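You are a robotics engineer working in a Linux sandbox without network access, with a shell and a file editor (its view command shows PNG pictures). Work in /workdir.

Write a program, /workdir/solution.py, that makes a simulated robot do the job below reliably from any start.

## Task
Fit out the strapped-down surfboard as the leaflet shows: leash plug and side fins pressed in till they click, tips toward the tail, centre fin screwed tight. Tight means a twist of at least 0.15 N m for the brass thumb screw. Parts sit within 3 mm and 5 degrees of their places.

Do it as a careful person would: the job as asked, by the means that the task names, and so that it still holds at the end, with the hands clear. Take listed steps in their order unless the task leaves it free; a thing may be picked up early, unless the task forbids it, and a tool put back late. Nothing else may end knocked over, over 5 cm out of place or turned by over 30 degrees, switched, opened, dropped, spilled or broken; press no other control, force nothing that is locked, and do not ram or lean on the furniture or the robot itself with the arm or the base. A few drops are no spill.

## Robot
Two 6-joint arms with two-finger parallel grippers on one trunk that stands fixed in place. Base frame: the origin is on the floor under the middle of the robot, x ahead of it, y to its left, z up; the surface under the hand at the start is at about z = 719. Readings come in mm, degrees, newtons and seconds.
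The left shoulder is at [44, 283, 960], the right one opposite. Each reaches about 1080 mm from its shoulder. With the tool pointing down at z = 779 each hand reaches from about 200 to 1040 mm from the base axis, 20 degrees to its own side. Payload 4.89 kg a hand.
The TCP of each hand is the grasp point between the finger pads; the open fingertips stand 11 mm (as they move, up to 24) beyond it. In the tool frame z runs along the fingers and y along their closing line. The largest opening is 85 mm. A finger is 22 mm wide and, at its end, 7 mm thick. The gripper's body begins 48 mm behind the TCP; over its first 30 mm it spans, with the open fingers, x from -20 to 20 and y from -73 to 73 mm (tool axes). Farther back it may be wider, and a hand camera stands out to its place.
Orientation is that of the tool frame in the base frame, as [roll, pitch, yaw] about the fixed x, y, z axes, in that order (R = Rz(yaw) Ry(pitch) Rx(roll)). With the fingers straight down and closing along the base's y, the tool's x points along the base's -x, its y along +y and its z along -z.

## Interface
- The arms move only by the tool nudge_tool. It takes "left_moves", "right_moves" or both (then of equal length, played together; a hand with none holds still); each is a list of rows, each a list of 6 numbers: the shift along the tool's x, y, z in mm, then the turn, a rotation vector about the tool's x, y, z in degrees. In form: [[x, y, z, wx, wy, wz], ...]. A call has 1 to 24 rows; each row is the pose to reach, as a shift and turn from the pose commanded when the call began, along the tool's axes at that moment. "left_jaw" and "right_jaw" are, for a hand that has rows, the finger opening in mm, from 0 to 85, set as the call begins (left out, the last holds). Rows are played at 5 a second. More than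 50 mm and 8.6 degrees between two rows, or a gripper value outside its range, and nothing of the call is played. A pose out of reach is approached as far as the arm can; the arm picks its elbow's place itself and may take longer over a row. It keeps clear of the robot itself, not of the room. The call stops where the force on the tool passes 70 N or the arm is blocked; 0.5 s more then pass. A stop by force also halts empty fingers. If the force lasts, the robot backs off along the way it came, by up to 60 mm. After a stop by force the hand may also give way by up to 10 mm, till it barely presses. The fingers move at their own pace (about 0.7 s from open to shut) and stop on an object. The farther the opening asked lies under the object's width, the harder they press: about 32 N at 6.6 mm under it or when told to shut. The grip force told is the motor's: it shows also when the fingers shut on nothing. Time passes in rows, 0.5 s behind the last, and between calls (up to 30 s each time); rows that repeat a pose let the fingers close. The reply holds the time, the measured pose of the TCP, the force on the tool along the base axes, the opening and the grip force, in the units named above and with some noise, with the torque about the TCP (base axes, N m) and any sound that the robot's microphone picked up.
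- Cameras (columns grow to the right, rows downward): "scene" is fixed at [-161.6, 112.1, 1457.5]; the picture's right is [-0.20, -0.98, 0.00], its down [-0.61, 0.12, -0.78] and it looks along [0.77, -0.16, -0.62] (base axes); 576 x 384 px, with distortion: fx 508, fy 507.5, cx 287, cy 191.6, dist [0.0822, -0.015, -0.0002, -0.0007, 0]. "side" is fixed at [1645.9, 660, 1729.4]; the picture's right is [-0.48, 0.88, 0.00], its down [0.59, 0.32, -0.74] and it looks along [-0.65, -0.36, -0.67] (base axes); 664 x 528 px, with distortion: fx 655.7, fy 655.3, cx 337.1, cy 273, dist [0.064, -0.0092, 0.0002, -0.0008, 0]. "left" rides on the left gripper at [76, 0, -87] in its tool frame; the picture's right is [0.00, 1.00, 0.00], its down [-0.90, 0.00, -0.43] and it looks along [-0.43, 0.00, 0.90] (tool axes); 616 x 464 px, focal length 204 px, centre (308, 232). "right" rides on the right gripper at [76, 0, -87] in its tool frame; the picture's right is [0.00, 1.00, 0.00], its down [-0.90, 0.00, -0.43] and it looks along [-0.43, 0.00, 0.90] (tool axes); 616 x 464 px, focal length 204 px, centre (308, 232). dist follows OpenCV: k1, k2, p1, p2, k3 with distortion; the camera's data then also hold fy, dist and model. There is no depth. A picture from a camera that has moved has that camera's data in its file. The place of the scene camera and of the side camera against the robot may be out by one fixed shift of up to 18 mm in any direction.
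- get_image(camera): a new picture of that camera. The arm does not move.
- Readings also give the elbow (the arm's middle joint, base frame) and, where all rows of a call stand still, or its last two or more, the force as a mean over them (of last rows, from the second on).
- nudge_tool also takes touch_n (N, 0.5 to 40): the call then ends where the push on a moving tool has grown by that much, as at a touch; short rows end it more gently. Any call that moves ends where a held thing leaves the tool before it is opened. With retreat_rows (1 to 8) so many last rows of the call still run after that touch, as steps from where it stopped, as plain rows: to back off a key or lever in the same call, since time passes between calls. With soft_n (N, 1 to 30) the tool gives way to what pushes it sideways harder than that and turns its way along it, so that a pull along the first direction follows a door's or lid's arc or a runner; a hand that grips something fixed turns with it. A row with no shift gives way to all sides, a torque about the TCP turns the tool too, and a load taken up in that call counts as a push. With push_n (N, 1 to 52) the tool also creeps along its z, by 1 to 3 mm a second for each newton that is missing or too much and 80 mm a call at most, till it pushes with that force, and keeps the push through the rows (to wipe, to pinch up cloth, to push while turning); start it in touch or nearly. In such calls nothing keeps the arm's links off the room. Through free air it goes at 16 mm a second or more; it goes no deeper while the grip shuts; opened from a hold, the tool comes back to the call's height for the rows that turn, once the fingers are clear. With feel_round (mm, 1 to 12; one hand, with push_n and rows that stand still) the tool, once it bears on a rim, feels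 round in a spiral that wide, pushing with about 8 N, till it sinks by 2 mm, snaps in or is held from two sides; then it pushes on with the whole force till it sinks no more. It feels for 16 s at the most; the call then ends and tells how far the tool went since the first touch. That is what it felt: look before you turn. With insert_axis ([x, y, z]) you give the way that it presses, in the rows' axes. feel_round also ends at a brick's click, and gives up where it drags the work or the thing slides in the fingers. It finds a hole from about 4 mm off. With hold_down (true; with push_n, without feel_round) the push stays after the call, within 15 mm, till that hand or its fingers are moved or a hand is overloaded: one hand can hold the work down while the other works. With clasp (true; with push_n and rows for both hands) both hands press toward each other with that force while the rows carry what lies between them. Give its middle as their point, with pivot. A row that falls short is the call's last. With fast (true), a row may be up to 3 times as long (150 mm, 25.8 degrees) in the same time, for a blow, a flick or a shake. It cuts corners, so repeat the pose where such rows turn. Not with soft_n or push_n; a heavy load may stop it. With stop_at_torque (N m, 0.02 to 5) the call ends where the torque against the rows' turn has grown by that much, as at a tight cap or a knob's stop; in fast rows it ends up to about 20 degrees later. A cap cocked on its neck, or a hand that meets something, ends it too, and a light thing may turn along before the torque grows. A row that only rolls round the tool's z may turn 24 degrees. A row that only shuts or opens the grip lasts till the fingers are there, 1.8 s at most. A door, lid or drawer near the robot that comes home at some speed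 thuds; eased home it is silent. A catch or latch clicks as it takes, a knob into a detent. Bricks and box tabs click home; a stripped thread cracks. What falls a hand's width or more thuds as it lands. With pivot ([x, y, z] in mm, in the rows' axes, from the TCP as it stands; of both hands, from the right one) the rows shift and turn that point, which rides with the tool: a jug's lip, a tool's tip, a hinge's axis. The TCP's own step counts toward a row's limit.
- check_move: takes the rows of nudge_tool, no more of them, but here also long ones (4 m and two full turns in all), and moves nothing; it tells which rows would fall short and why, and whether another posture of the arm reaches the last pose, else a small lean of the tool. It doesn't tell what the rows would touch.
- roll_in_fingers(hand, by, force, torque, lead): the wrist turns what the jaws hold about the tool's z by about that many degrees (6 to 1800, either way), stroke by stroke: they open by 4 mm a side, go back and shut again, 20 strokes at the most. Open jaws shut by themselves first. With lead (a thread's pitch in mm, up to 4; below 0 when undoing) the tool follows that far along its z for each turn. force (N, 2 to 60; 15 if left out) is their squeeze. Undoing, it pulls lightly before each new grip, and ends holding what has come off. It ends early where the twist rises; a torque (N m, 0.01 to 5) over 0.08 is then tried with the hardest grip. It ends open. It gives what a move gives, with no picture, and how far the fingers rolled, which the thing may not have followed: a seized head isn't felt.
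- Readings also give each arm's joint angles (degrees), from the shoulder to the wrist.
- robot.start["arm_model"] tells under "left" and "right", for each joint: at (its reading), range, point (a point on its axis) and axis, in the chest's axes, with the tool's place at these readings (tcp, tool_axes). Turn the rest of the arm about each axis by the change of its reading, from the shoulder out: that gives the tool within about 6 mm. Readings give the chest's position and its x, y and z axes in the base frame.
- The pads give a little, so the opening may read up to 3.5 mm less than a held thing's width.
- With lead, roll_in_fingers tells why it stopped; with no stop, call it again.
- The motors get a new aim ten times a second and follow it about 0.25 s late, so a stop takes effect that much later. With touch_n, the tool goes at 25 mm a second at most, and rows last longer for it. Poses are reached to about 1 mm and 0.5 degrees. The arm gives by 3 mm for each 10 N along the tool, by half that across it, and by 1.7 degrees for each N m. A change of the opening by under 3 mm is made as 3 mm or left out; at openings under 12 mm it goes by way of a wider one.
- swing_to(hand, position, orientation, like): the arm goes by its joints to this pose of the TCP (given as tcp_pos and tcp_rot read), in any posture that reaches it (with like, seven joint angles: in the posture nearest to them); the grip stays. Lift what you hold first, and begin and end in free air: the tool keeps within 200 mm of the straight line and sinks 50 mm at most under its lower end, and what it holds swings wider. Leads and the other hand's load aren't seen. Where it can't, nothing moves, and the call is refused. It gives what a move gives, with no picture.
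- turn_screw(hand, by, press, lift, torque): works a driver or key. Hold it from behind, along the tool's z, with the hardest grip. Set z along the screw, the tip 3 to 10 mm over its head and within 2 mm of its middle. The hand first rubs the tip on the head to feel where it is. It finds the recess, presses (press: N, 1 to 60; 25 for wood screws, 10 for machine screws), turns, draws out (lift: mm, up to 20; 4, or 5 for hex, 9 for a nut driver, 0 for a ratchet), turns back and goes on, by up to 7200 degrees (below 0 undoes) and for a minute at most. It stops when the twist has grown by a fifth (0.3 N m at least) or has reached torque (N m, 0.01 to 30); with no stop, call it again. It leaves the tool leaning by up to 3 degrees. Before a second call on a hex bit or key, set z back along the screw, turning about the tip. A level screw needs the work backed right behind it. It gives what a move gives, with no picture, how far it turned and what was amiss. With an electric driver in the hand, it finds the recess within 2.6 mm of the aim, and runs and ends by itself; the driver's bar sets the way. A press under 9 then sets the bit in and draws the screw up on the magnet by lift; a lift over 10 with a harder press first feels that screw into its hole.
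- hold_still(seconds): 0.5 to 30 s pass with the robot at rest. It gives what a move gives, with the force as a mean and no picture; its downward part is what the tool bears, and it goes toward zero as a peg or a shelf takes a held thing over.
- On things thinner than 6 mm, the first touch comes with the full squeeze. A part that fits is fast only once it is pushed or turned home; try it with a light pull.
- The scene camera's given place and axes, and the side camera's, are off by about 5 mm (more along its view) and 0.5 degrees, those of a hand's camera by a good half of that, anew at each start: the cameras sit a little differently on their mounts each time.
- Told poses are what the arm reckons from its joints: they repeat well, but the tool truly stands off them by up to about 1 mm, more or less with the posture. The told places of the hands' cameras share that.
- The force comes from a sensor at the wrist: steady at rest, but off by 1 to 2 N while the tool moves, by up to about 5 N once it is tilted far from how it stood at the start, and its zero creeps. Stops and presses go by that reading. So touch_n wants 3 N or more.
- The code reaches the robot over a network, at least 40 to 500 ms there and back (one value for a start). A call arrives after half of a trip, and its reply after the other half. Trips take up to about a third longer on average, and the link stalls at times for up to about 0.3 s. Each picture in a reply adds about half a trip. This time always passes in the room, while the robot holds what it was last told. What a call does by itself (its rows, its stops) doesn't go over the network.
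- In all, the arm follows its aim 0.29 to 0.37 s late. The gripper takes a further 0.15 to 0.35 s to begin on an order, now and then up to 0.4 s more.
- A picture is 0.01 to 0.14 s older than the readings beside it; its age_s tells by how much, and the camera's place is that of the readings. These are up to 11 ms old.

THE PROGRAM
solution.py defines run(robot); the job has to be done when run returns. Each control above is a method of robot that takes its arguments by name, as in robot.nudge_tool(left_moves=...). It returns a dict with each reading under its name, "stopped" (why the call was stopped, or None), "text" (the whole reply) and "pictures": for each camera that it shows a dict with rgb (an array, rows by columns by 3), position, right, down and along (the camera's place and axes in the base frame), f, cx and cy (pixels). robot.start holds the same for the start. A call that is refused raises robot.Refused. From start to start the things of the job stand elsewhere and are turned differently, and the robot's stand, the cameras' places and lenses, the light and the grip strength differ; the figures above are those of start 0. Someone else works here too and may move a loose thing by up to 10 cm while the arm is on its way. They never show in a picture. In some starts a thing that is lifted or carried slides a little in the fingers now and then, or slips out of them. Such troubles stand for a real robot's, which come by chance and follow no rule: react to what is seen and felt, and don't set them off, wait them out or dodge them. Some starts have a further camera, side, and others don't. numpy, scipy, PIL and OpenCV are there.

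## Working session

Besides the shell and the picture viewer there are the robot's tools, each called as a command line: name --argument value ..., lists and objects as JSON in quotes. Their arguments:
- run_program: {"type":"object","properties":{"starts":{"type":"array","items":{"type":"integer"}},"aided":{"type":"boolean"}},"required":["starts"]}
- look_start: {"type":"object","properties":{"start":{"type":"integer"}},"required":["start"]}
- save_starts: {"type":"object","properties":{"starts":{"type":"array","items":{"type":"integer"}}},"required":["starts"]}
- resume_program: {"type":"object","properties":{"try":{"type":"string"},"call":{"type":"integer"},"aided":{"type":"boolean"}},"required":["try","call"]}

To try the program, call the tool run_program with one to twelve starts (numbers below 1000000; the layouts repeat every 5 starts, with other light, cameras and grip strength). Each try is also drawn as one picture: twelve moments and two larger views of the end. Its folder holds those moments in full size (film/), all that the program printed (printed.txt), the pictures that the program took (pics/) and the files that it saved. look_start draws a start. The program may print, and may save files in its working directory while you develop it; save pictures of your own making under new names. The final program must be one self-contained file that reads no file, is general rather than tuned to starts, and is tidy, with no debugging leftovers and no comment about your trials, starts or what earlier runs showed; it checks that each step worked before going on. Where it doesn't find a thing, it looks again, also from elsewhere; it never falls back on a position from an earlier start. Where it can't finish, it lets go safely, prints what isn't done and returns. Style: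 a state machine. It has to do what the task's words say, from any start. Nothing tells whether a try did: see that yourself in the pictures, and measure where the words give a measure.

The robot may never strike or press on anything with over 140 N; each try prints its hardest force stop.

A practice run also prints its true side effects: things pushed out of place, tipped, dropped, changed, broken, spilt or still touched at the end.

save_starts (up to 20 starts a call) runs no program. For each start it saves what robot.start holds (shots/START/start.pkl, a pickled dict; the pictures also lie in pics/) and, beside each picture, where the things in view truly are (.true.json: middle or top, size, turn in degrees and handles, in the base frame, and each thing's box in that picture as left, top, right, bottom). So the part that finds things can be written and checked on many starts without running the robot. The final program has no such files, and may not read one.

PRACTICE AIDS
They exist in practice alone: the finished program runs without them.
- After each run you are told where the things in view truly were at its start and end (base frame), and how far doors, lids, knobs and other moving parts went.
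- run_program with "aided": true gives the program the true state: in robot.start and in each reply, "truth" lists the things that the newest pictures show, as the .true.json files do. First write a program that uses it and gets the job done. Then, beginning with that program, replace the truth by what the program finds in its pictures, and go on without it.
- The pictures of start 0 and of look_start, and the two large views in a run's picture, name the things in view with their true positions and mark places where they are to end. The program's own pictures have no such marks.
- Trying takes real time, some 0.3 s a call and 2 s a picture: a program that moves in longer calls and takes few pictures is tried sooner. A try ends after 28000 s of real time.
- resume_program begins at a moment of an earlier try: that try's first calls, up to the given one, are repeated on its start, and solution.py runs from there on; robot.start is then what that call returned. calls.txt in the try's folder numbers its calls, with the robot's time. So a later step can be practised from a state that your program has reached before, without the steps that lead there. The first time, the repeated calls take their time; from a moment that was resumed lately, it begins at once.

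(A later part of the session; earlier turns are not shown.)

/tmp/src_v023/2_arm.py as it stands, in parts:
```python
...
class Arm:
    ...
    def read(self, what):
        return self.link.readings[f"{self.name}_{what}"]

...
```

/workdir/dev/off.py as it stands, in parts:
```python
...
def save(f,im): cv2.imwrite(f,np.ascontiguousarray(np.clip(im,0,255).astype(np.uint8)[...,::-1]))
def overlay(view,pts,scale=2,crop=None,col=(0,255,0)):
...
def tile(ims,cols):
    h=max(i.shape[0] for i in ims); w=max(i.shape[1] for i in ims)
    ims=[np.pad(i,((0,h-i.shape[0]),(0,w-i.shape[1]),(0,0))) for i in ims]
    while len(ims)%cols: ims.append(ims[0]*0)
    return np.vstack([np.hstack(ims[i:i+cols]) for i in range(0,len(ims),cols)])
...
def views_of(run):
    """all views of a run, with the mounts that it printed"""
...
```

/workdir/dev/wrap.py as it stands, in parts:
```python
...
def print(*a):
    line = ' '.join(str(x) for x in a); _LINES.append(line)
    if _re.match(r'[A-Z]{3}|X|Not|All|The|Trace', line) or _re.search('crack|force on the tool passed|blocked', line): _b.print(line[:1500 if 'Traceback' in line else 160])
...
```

run_program --starts '[0,2,3,4,6]' --aided true

```text
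start 0: the program ran to its end; ended at 1616 s after 552 calls; force stops 0; side effects: fin screw on the floor; picture: runs/024_start0/film.png
truly, at the start (base frame, mm): teal centre fin middle [439.0, -121.0, 798.0], turned -129.0 degrees; orange side fin middle [386.0, -103.0, 787.0], turned -129.0 degrees; orange side fin middle [510.0, -203.0, 787.0], turned -129.0 degrees; yellow side fin middle [346.0, -68.0, 776.0], turned -129.0 degrees; yellow side fin middle [470.0, -168.0, 776.0], turned -129.0 degrees; brass thumb screw middle [415.0, 11.0, 741.0], turned -129.0 degrees; red leash plug middle [465.0, -30.0, 746.0], turned -133.0 degrees; leaflet middle [791.0, -195.0, 852.0], turned -130.0 degrees
truly, at the end (base frame, mm): teal centre fin middle [458.0, 18.0, 738.0], turned -51.0 degrees; orange side fin middle [385.0, -103.0, 787.0], turned -129.0 degrees; orange side fin middle [510.0, -203.0, 787.0], turned -129.0 degrees; yellow side fin middle [346.0, -68.0, 776.0], turned -129.0 degrees; yellow side fin middle [470.0, -168.0, 776.0], turned -129.0 degrees; brass thumb screw middle [948.0, 1209.0, 11.0], turned 51.0 degrees; red leash plug middle [710.0, 106.0, 803.0], turned -129.0 degrees
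INJECT leash plug [ 28. -60.  48.]
CARRY: the leash plug is not in the fingers
INJECT centre fin [174. -62. 104.]
CARRY: the teal centre fin is not in the fingers
GRASP: the hand met something at the teal centre fin
LOCATE: the teal centre fin is no longer where it was
GRASP: the hand met something at the teal centre fin
LOCATE: the teal centre fin is no longer where it was
SKIP centre fin
INJECT thumb screw [ 131. -124.   -4.]
CARRY: the thumb screw is not in the fingers
TIGHTEN: the thumb screw does not stand in its place
TIGHTEN: the thumb screw does not stand in its place
The thumb screw is nowhere to be seen.
SKIP thumb screw
All parts are fitted.
snaps 1 tight 0

start 2: the program ran to its end; ended at 1369 s after 435 calls; force stops 0; side effects: none; picture: runs/024_start2/film.png
truly, at the start (base frame, mm): teal centre fin middle [708.0, -456.0, 804.0], turned -99.0 degrees; orange side fin middle [653.0, -467.0, 793.0], turned -99.0 degrees; orange side fin middle [810.0, -492.0, 793.0], turned -99.0 degrees; yellow side fin middle [601.0, -457.0, 782.0], turned -99.0 degrees; yellow side fin middle [758.0, -481.0, 782.0], turned -99.0 degrees; brass thumb screw middle [621.0, -354.0, 746.0], turned -99.0 degrees; red leash plug middle [678.0, -368.0, 752.0], turned -101.0 degrees
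truly, at the end (base frame, mm): teal centre fin middle [848.0, -4.0, 875.0], turned -99.0 degrees; orange side fin middle [652.0, -467.0, 793.0], turned -99.0 degrees; orange side fin middle [810.0, -492.0, 793.0], turned -99.0 degrees; yellow side fin middle [601.0, -457.0, 782.0], turned -99.0 degrees; yellow side fin middle [758.0, -481.0, 782.0], turned -99.0 degrees; brass thumb screw middle [861.0, 75.0, 818.0], turned -180.0 degrees; red leash plug middle [830.0, -124.0, 809.0], turned -101.0 degrees
INJECT leash plug [ 86. -60.   3.]
CARRY: the leash plug is not in the fingers
INJECT centre fin [ 60. -60. 132.]
CARRY: the teal centre fin is not in the fingers
LOCATE: the teal centre fin is no longer where it was
GRASP: the hand met something at the teal centre fin
LOCATE: the teal centre fin is no longer where it was
INJECT thumb screw [-94. -95.  62.]
CARRY: the thumb screw is not in the fingers
All parts are fitted.
snaps 1 tight 1

start 3: the program ran to its end; ended at 1857 s after 612 calls; force stops 0; side effects: none; picture: runs/024_start3/film.png
truly, at the start (base frame, mm): teal centre fin middle [665.0, -516.0, 801.0], turned -104.0 degrees; orange side fin middle [608.0, -522.0, 790.0], turned -104.0 degrees; orange side fin middle [763.0, -560.0, 790.0], turned -104.0 degrees; yellow side fin middle [557.0, -507.0, 779.0], turned -104.0 degrees; yellow side fin middle [712.0, -545.0, 779.0], turned -104.0 degrees; brass thumb screw middle [586.0, -406.0, 743.0], turned -104.0 degrees; red leash plug middle [645.0, -427.0, 749.0], turned -110.0 degrees
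truly, at the end (base frame, mm): teal centre fin middle [843.0, -78.0, 872.0], turned -104.0 degrees; orange side fin middle [608.0, -522.0, 790.0], turned -104.0 degrees; orange side fin middle [763.0, -560.0, 790.0], turned -104.0 degrees; yellow side fin middle [557.0, -507.0, 779.0], turned -104.0 degrees; yellow side fin middle [712.0, -545.0, 779.0], turned -104.0 degrees; brass thumb screw middle [863.0, 0.0, 815.0], turned 95.0 degrees; red leash plug middle [814.0, -196.0, 816.0], turned -46.0 degrees
INJECT leash plug [216. -90. -17.]
CARRY: the leash plug is not in the fingers
PRESS_PLUG: the leash plug does not stand in its place
The leash plug is nowhere to be seen.
SKIP leash plug
INJECT centre fin [-73. -60. 134.]
CARRY: the teal centre fin is not in the fingers
GRASP: the hand met something at the teal centre fin
INJECT thumb screw [140. -95. -16.]
CARRY: the thumb screw is not in the fingers
All parts are fitted.
snaps 0 tight 1

start 4: the program ran to its end; ended at 1263 s after 352 calls; force stops 0; side effects: none; picture: runs/024_start4/film.png
truly, at the start (base frame, mm): teal centre fin middle [462.0, -69.0, 797.0], turned -121.0 degrees; orange side fin middle [406.0, -59.0, 786.0], turned -121.0 degrees; orange side fin middle [543.0, -140.0, 786.0], turned -121.0 degrees; yellow side fin middle [362.0, -30.0, 775.0], turned -121.0 degrees; yellow side fin middle [498.0, -111.0, 775.0], turned -121.0 degrees; brass thumb screw middle [419.0, 59.0, 739.0], turned -121.0 degrees; red leash plug middle [456.0, 25.0, 745.0], turned -123.0 degrees; leaflet middle [903.0, -42.0, 851.0], turned -106.0 degrees
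truly, at the end (base frame, mm): teal centre fin middle [760.0, 298.0, 868.0], turned -121.0 degrees; orange side fin middle [406.0, -59.0, 786.0], turned -121.0 degrees; orange side fin middle [543.0, -140.0, 786.0], turned -121.0 degrees; yellow side fin middle [362.0, -30.0, 775.0], turned -121.0 degrees; yellow side fin middle [498.0, -111.0, 775.0], turned -121.0 degrees; brass thumb screw middle [801.0, 367.0, 811.0], turned -86.0 degrees; red leash plug middle [698.0, 194.0, 802.0], turned 59.0 degrees; truck hanger middle [249.0, -749.0, 798.0], turned -121.0 degrees; leaflet middle [574.0, -884.0, 851.0], turned -121.0 degrees
INJECT leash plug [ 78. -60.  24.]
CARRY: the leash plug is not in the fingers
PRESS_PLUG: the leash plug does not stand in its place
INJECT centre fin [ 60. -60. 131.]
CARRY: the teal centre fin is not in the fingers
INJECT thumb screw [ 96. -95.  25.]
CARRY: the thumb screw is not in the fingers
GRASP: the hand met something at the thumb screw
All parts are fitted.
snaps 1 tight 1

start 6: the program ran to its end; ended at 1215 s after 386 calls; force stops 0; side effects: none; picture: runs/024_start6/film.png
truly, at the start (base frame, mm): teal centre fin middle [485.0, -61.0, 794.0], turned -122.0 degrees; orange side fin middle [429.0, -50.0, 783.0], turned -122.0 degrees; orange side fin middle [564.0, -134.0, 783.0], turned -122.0 degrees; yellow side fin middle [386.0, -20.0, 773.0], turned -122.0 degrees; yellow side fin middle [521.0, -104.0, 773.0], turned -122.0 degrees; brass thumb screw middle [444.0, 67.0, 737.0], turned -122.0 degrees; red leash plug middle [494.0, 32.0, 743.0], turned -117.0 degrees; leaflet middle [876.0, -130.0, 848.0], turned -108.0 degrees
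truly, at the end (base frame, mm): teal centre fin middle [791.0, 300.0, 866.0], turned -122.0 degrees; orange side fin middle [429.0, -50.0, 783.0], turned -122.0 degrees; orange side fin middle [564.0, -134.0, 783.0], turned -122.0 degrees; yellow side fin middle [386.0, -20.0, 773.0], turned -122.0 degrees; yellow side fin middle [521.0, -104.0, 773.0], turned -122.0 degrees; brass thumb screw middle [833.0, 367.0, 809.0], turned 56.0 degrees; red leash plug middle [727.0, 196.0, 812.0], turned 158.0 degrees; truck hanger middle [258.0, -737.0, 795.0], turned -122.0 degrees; leaflet middle [580.0, -878.0, 848.0], turned -122.0 degrees
INJECT leash plug [140. -60. -18.]
CARRY: the leash plug is not in the fingers
PRESS_PLUG: the leash plug does not stand in its place
The leash plug is nowhere to be seen.
SKIP leash plug
INJECT centre fin [-73. -60. 133.]
CARRY: the teal centre fin is not in the fingers
INJECT thumb screw [140. -95. -10.]
CARRY: the thumb screw is not in the fingers
All parts are fitted.
snaps 0 tight 1
```

```bash
cd /workdir && cat > dev/brief.sh <<'E'
#!/bin/bash
# brief.sh run [from-pattern] [to-pattern]
sed -n "/${2:-choose}/,/${3:-^All}/p" /workdir/runs/$1/dbg.txt | grep -v -E "^   press|fin pose|    fit|board near|spots|  found|== .*(recover|choose|carry|grasp)" | sed -E 's/  +/ /g' | cut -c1-170
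E
chmod +x dev/brief.sh; dev/brief.sh 024_start3 "INJECT leash" "SKIP" | head -40; echo; dev/brief.sh 024_start6 "INJECT leash" "SKIP" | head -40
```

```text
INJECT leash plug [216. -90. -17.]
CARRY: the leash plug is not in the fingers
== #55 t=140 search
Found leash plug 1.0 66 [ 146. -104. -82.] E[ 678.9 -313.2 730.1] y180.0 t180.0 f721.9 T[ 679 -313 731] y141 t180 f722
leash plug right cost 580 slot None grip [ 15.82 0. -25.32 0. 135. 0. ] True to [ -72.21 -50.5 10.9 -110.4 -29.58 -110.4 ] False
== #75 t=187 locate
 located [-0.82 0.35 0.06 0. 0. 0. ] 1.0 E[ 679.7 -312.8 730.1] y180.0 t180.0 f721.8 T[ 679 -313 731] y141 t180 f722
 located [ 0.61 -0.11 -0.48 0. 0. 0. ] 0.97 E[ 679.1 -312.9 730.5] y180.0 t180.0 f722.3 T[ 679 -313 731] y141 t180 f722
 shut 23.6 40.6 [-0.03 -0.1 1.95] [-0.14 -0.87 -0.15 -0. 0. -0. ]
 expect E[ 780.6 -104.5 842.5] y-163.9 t90.0 f831.0 23.6 T[ 781 -104 844] y-164 t90 f827
== #86 t=219 set_down
== #90 t=228 search
Found leash plug 0.9 136 [-80. -55. 12.] E[ 780.6 -104.6 823.8] y-165.1 t90.0 f812.3 T[ 781 -104 824] y-164 t90 f807
leash plug right cost 276 slot None grip [ 11.44 0. 10.81 -46.59 0. -173.87] True to [ 0. 0. 14. 0. 0. -0.] True
== #109 t=276 locate
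 located [-0.33 -0.19 -0.3 1.14 -0. 0. ] 0.96 E[ 780.5 -104.3 823.4] y-163.9 t90.0 f811.9 T[ 781 -104 824] y-164 t90 f807
 located [-2.79 0.09 -1.04 0.08 -0. 0. ] 0.89 E[ 780.1 -103.3 820.7] y-163.9 t90.0 f809.2 T[ 781 -104 824] y-164 t90 f807
 shut 23.6 39.8 [-0.02 -0.16 3.45] [ 0.52 -0.04 -0.74 -0.03 0.2 0.18]
 expect E[ 814.4 -196.7 839.5] y-104.0 t0.1 f831.3 23.6 T[ 814 -198 842] y-66 t0 f833
== #121 t=309 enter
 #123 nudge_tool ["stopped in row 8 (right hand): the force on the tool changed by as much as was asked; the commanded pose now lies on the row's line, as far along as t"
 aim [0. 0.] at [-0.5 -0.3] 2.0 F [-0.68 0.29 0.76] False
 #125 nudge_tool ["stopped in row 7 (right hand): the force on the tool changed by as much as was asked; the commanded pose now lies on the row's line, as far along as t"
 aim [-0.55 0.95] at [-0.88 0.43] 3.0 F [-0.14 0.21 0.46] False
== #128 t=324 press_plug
 sits leash plug [ 0.04 0.09 12.3 0. 0. 65. ] 0.26 14 right [-31.51 71.14 125. ] T[ 814 -196 816] y-46 t32 f802
PRESS_PLUG: the leash plug does not stand in its place
== #132 t=335 search
Found leash plug 0.57 52 [2. 1. 4.] E[ 815. -197.6 815.6] y120.1 t90.0 f804.1 T[ 814 -196 816] y-46 t32 f802
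Found leash plug 0.38 56 [-2. 2. 9.] E[ 816.5 -195. 820.1] y-114.6 t90.0 f808.6 T[ 814 -196 816] y-46 t32 f802
Found leash plug 0.45 85 [ 4. -7. 8.] E[ 807.9 -198. 819. ] y6.0 t90.0 f807.5 T[ 814 -196 816] y-46 t32 f802
Found leash plug 0.45 53 [-2. -4. 4.] E[ 811.3 -193.7 815.2] y-41.3 t90.0 f803.8 T[ 814 -196 816] y-46 t32 f802
The leash plug is nowhere to be seen.
== #242 t=634 give_up
SKIP leash plug

INJECT leash plug [140. -60. -18.]
CARRY: the leash plug is not in the fingers
== #57 t=158 search
Found leash plug 0.74 139 [150. -78. -78.] E[582.9 109.9 727.7] y10.0 t90.0 f716.2 T[583 110 728] y-81 t90 f711
leash plug left cost 314 slot None grip [ 15.82 0. 8.82 -68.88 0. -166.3 ] True to [ 0. 0. 14. 0. 0. -0.] True
== #77 t=210 locate
 located [-0.05 0.61 0.06 -1.94 -0. -0. ] 1.0 E[582.7 110.1 727.7] y8.0 t90.0 f716.2 T[583 110 728] y-81 t90 f711
 located [-0.36 -0.13 -0.11 0.35 -0. 0. ] 1.0 E[582.9 110.1 727.3] y8.4 t90.0 f715.8 T[583 110 728] y-81 t90 f711
 shut 23.8 38.1 [-0.26 0.08 0.17] [ 0.31 0.48 0.05 -0.13 -0.1 -0.17]
 expect E[727. 195.9 834.5] y-122.0 t0.1 f826.2 23.8 T[727 196 834] y-156 t1 f825
== #89 t=245 enter
 #91 nudge_tool ["stopped in row 8 (left hand): the force on the tool changed by as much as was asked; the commanded pose now lies on the row's line, as far along as th"]
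 aim [0. 0.] at [ 0.04 -0.56] 1.6 F [-0.38 -0.03 0.55] False
 #93 nudge_tool ["stopped in row 5 (left hand): the force on the tool changed by as much as was asked; the commanded pose now lies on the row's line, as far along as th"]
 aim [-0.55 0.95] at [-0. -0.24] 1.8 F [-0.44 -3.36 0.85] False
 #95 nudge_tool ["stopped in row 5 (left hand): the force on the tool changed by as much as was asked; the commanded pose now lies on the row's line, as far along as th"]
 aim [-0.55 -0.95] at [-0.04 -0.25] 1.6 F [-0.27 0.74 0.65] False
 aim [0.55 0.95] at [0.81 0.72] 0.1 F [-1.26 -2.06 0.89] True
== #99 t=265 press_plug
 sits leash plug [-0.17 -0.26 -8.01 0. 0. 48. ] 0.52 28 left [-52.92 56.98 145.44] T[727 196 812] y158 t70 f797
PRESS_PLUG: the leash plug does not stand in its place
== #103 t=277 search
Found leash plug 0.42 63 [4. 7. 8.] E[730.4 189.8 813.6] y121.9 t90.0 f802.1 T[727 196 812] y158 t70 f797
Found leash plug 0.5 58 [3. 0. 2.] E[725.9 193.9 807.8] y65.1 t90.0 f796.3 T[727 196 812] y158 t70 f797
Found leash plug 0.41 77 [ 5. -6. 7.] E[720.4 195.3 812.5] y2.8 t90.0 f801.0 T[727 196 812] y158 t70 f797
Found leash plug 0.46 63 [6. 1. 6.] E[724.8 191.3 811.5] y68.9 t90.0 f800.0 T[727 196 812] y158 t70 f797
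Found leash plug 0.45 67 [4. 7. 8.] E[730.4 190.2 813.3] y120.1 t90.0 f801.8 T[727 196 812] y158 t70 f797
The leash plug is nowhere to be seen.
== #228 t=622 give_up
SKIP leash plug
```

```bash
cd /workdir && for r in 024_start0 024_start2 024_start3; do dev/brief.sh $r "INJECT centre" "^thumb" | grep -v -E "search|expect|aim|deep|enter|press_fin|inspect|heard" | sed 's/the force on the tool changed.*//' | head -32; echo; done; dev/brief.sh 024_start4 "INJECT thumb" "^GRASP" | sed 's/the force on the tool changed.*//'
```

```text
INJECT centre fin [174. -62. 104.]
CARRY: the teal centre fin is not in the fingers
Found teal centre fin 0.83 287 [ 225. -122. -73.] E[457.4 17.8 738.1] y-50.2 t78.4 f722.6 T[458 18 738] y-51 t79 f719
centre fin left cost 782 slot None grip [-89.85 21.16 -5. 5.45 124.72 124.72] False to [-375.95 -147.54 4.4 89.49 -11.22 -11.22] False
== #160 t=422 locate
 located [ 0.11 0.01 -0.03 -0. 0.21 0.04] 0.96 98
 #163 nudge_tool ["stopped in row 13 (left hand): 
GRASP: the hand met something at the teal centre fin
Found teal centre fin 0.83 287 [ 226. -122. -74.] E[457.6 17.5 737.9] y-50.2 t78.3 f722.2 T[458 18 738] y-51 t79 f719
centre fin left cost 785 slot None grip [-89.85 21.16 -5. -89.94 3.93 -3.93] False to [-375.95 -147.54 4.4 89.49 -11.22 -11.22] False
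== #191 t=519 locate
 located [-0. 0. -0. 0. 0. 0.] 0.0 0
LOCATE: the teal centre fin is no longer where it was
Found teal centre fin 0.83 289 [ 226. -122. -73.] E[457.5 17.6 737.9] y-50.2 t78.3 f722.3 T[458 18 738] y-51 t79 f719
centre fin left cost 839 slot None grip [-80.74 22.68 -5. 25.15 113.44 113.44] False to [-375.95 -147.54 4.4 89.49 -11.22 -11.22] False
== #213 t=583 locate
 located [-0.84 0.12 -0.61 -0. 0.07 0.02] 0.92 83
 #216 nudge_tool ["stopped in row 13 (left hand): 
GRASP: the hand met something at the teal centre fin
Found teal centre fin 0.85 295 [ 226. -122. -74.] E[457.3 17.8 737.8] y-50.2 t78.3 f722.3 T[458 18 738] y-51 t79 f719
centre fin left cost 840 slot None grip [-80.74 22.68 -5. -88.44 19.61 -19.61] False to [-375.95 -147.54 4.4 89.49 -11.22 -11.22] False
== #244 t=680 locate
 located [ 0. 0. 0. 0. -0. -0.] 0.0 0
LOCATE: the teal centre fin is no longer where it was
== #246 t=696 give_up
SKIP centre fin
thumb screw left cost 201 slot None grip [-0. 0. 10.88 0. -0. 0. ] True to [-201.1 -0. 23. 0. 0. 120. ] True

INJECT centre fin [ 60. -60. 132.]
CARRY: the teal centre fin is not in the fingers
Found teal centre fin 0.86 288 [ 210. -134. -76.] E[ 643.2 -309.8 740.3] y-19.0 t79.8 f726.5 T[ 643 -309 741] y-19 t81 f725
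centre fin left cost 1285 slot None grip [-89.85 21.16 -5. -89.94 3.93 -3.93] False to [-69.17 -76.59 4.4 89.97 2.56 2.56] False
== #149 t=379 locate
 located [-0.69 -0.01 0.04 -0. 0.24 0.04] 0.04 2
LOCATE: the teal centre fin is no longer where it was
Found teal centre fin 0.85 279 [ 211. -134. -76.] E[ 643.1 -310.1 740.9] y-18.9 t80.0 f727.5 T[ 643 -309 741] y-19 t81 f725
centre fin right cost 1288 slot None grip [-89.85 21.16 -5. 5.45 124.72 124.72] False to [-129.06 -100.04 4.4 89.99 -1.37 -1.37] False
== #177 t=472 locate
 located [ 0.45 -0.06 0.34 0. -0.04 -0.01] 0.94 99
 #180 nudge_tool ["stopped in row 12 (right hand): 
GRASP: the hand met something at the teal centre fin
Found teal centre fin 0.83 274 [ 211. -134. -76.] E[ 643.2 -310.2 740.5] y-19.1 t80.0 f727.0 T[ 643 -309 741] y-19 t81 f725
centre fin left cost 1341 slot None grip [-85.87 22.23 -5. -86.94 -27.41 27.41] False to [-69.17 -76.59 4.4 89.97 2.56 2.56] False
== #202 t=544 locate
 shut 6.8 36.6 [-0.15 0.95 2.13] [-1.36 0.18 -0.15 -0.05 0.15 0.08]
== #213 t=592 set_down
Found teal centre fin 0.0 0 [366. -68. -18.] E[ 708. -455.8 803.5] y-99.1 t0.0 f728.9 T[795 -20 818] y-92 t91 f812
Found teal centre fin 0.84 277 [-78. -42. 4.] E[794.6 -20.2 819.8] y-91.4 t90.0 f819.8 T[795 -20 818] y-92 t91 f812
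centre fin left cost 1287 slot None grip [-89.85 21.16 -5. -89.94 3.93 -3.93] False to [-69.17 -76.59 4.4 89.97 2.56 2.56] False
== #259 t=717 locate
 located [-0.95 0. 0.02 0. 0.02 0. ] 0.04 2
LOCATE: the teal centre fin is no longer where it was
Found teal centre fin 0.88 290 [-78. -42. 4.] E[794.6 -20.6 819.8] y-91.4 t90.0 f819.8 T[795 -20 818] y-92 t91 f812
centre fin left cost 1289 slot None grip [-89.85 21.16 -5. 5.45 124.72 124.72] False to [-375.95 -147.54 4.4 89.49 -11.22 -11.22] False
== #288 t=811 locate
 located [-0.23 0. 0.11 0. -0.29 -0. ] 0.63 64
 shut 6.8 36.7 [-0.32 0.15 0.8 ] [-0.02 -0.53 -0.53 -0.08 0.1 0.26]
== #299 t=856 set_down
Found teal centre fin 0.65 234 [-379. -202. 4.] E[691.8 302. 819.8] y-112.7 t90.0 f819.8 T[693 302 818] y-113 t91 f812
centre fin right cost 768 slot None grip [21.21 3.45 80.32 -8.05 39.04 92.03] False to [355.58 -67.59 -71.49 0. 0. -0.01] False

INJECT centre fin [-73. -60. 134.]
CARRY: the teal centre fin is not in the fingers
Found teal centre fin 0.81 283 [-99. 14. 4.] E[863.2 -85.4 815.8] y-105.7 t90.0 f815.8 T[863 -84 815] y-105 t91 f809
centre fin left cost 1033 slot None grip [ -89.85 -21.16 -5. -5.45 124.72 -124.72] False to [-143.38 -104.76 4.4 -36.49 105.22 -105.22] False
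== #273 t=736 locate
 located [-0.16 0. -0.51 -0. 0.33 -0. ] 0.85 89
 shut 6.8 40.9 [0.14 0.08 0.63] [ 0.24 0.34 -0.26 -0.01 0.2 -0.15]
== #284 t=782 set_down
Found teal centre fin 0.82 273 [-118. -155. 4.] E[694.9 -64.6 815.8] y113.8 t90.0 f815.8 T[697 -64 815] y115 t91 f809
centre fin left cost 358 slot None grip [ 18.73 1.53 73.5 52.11 -23.51 74.42] True to [-113.1 0. 1.2 0. 0. -0. ] True
== #306 t=830 locate
 located [-0.11 0. -0.91 0. -0.38 0. ] 0.94 121
 #310 nudge_tool ["stopped in row 14 (left hand): 
GRASP: the hand met something at the teal centre fin
Found teal centre fin 0.83 278 [-119. -154. 4.] E[696.5 -64.7 815.8] y114.3 t90.0 f815.8 T[697 -64 815] y115 t91 f809
centre fin right cost 533 slot None grip [ 20.69 -5.28 78.87 24.52 54.34 -91.5 ] False to [-113.1 0. 1.2 0. 0. -0. ] True
== #337 t=924 locate
 shut 67.7 40.5 [-0.22 -0.12 -0.13] [ 0.65 0.01 -0.11 -0.12 0.1 -0.03]
 in hand [-1.09 -0.41 -0.93 0.26 1.45 -0.06] 0.32
 #348 nudge_tool ["stopped in row 13 (right hand): 
 #350 nudge_tool ["stopped in row 7 (right hand): 
 #352 nudge_tool ["stopped in row 6 (right hand): 
 #354 nudge_tool ["stopped in row 4 (right hand): 
 sits teal centre fin [ 0.37 -0.07 2.35 0.01 1.67 0. ] 0.98 58 right [ 44.96 -142.79 176. ] T[844 -77 872] y-104 t0 f797
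centre fin right cost 217 slot None grip [13.5 0. 87.3 0. -0. 0. ] True to [-113.1 0. 1.2 0. 0. -0. ] True
== #360 t=984 locate
 shut 6.0 39.5 [-0.02 -0.27 0.36] [ 0.08 -0.07 -0.52 -0.38 0.54 -0.26]
 #371 nudge_tool ["stopped in row 12 (right hand): 
 #373 nudge_tool ["stopped in row 5 (right hand): 
 #375 nudge_tool ["stopped in row 7 (right hand): 
 #377 nudge_tool ["stopped in row 6 (right hand): 
 #379 nudge_tool ["stopped in row 7 (right hand): 

INJECT thumb screw [ 96. -95. 25.]
 #231 nudge_tool ['heard: thud']
CARRY: the thumb screw is not in the fingers
== #235 t=720 search
Found thumb screw 0.76 160 [ 44. -103. -85.] E[586.8 209.5 712.3] y0.0 t0.0 f697.5 T[587 209 733] y87 t180 f718
thumb screw left cost 239 slot None grip [ 4.15 0. 11.02 -15.69 0. -179.32] True to [-201.1 0. 23. 0. 0. -40. ] True
== #263 t=811 locate
 located [ 0.2 -0.1 0.02 0. 0. 0. ] 0.77 E[586.6 209.6 712.3] y180.0 t0.0 f697.6 T[587 209 733] y87 t180 f718
 located [0.4 0.12 0.94 0. 0. 0. ] 0.74 E[586.2 209.5 713.3] y180.0 t0.0 f698.5 T[587 209 733] y87 t180 f718
 #269 nudge_tool ["stopped in row 8 (left hand): 
GRASP: the hand met something at the thumb screw
```

```bash
cd /workdir && grep -n -B4 "^Found thumb" runs/024_start4/dbg.txt | cut -c1-160; cat > /tmp/b.py <<'E'
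exec(open('/workdir/dev/off.py').read())
V,boards,log=views_of('024_start4')
ims=[]
for i,v in V.items():
    if 250<i<=263: ims.append(overlay(v,np.array([[587,209,725.]]),5,35))
V,boards,log=views_of('024_start3')
k=[i for i in V if i>132][3:6]
for i in k: ims.append(overlay(V[i],np.array([[814,-196,816.]]),5,35))
V,boards,log=views_of('024_start6')
k2=[i for i in V if i>103][3:6]
for i in k2: ims.append(overlay(V[i],np.array([[727,196,812.]]),5,35))
print(k,k2,len(ims))
save('/tmp/a.png',tile(ims,3))
E
python3 /tmp/b.py
```

```text
175-  spots [16.53]
176-    fit 0.76 160 paint 0.84 [  43.62 -103.43  -79.42    0.      0.    120.75] 0
177-    fit 0.57 113 paint 0.78 [ 48.39 -94.49 -80.56 -89.04 -53.97 -89.04] 90
178-    fit 0.53 98 paint 0.78 [  49.71  -97.38  -77.27  -79.16  -20.6  -131.74] 62
179:Found thumb screw 0.76 160 [  44. -103.  -85.] E[586.8 209.5 712.3] y0.0 t0.0 f697.5 T[587 209 733] y87 t180 f718
--
195-  spots [18.94]
196-    fit 0.9 95 paint 0.84 [  43.57 -103.56  -90.51  156.47  -88.97    0.  ] 180
197-    fit 0.57 94 paint 0.8 [  52.06 -104.88  -75.27   77.98  -22.06  129.79] 62
198-    fit 0.52 123 paint 0.85 [  50.5  -100.55  -83.69 -115.73  -21.61 -115.73] 90
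199:Found thumb screw 0.9 95 [  44. -104.  -85.] E[586.7 209.6 733.7] y180.0 t180.0 f718.9 T[587 209 733] y87 t180 f718
--
216-  spots [24.88]
217-    fit 0.76 179 paint 0.9 [-278.09  -50.45   11.57  -91.17  -51.7   -90.85] 90
218-    fit 0.76 179 paint 0.9 [-278.1   -50.45   11.57  -91.09  -52.04  -91.09] 90
219-    fit 0.6 122 paint 0.85 [-277.67  -52.59   15.69  -68.85  -32.13 -114.59] 62
220:Found thumb screw 0.76 179 [-281.  -56.   12.] E[789.1 473.1 819.5] y-151.5 t90.0 f808.0 T[789 473 819] y-151 t90 f803
[146, 149, 152] [115, 118, 122] 11
```

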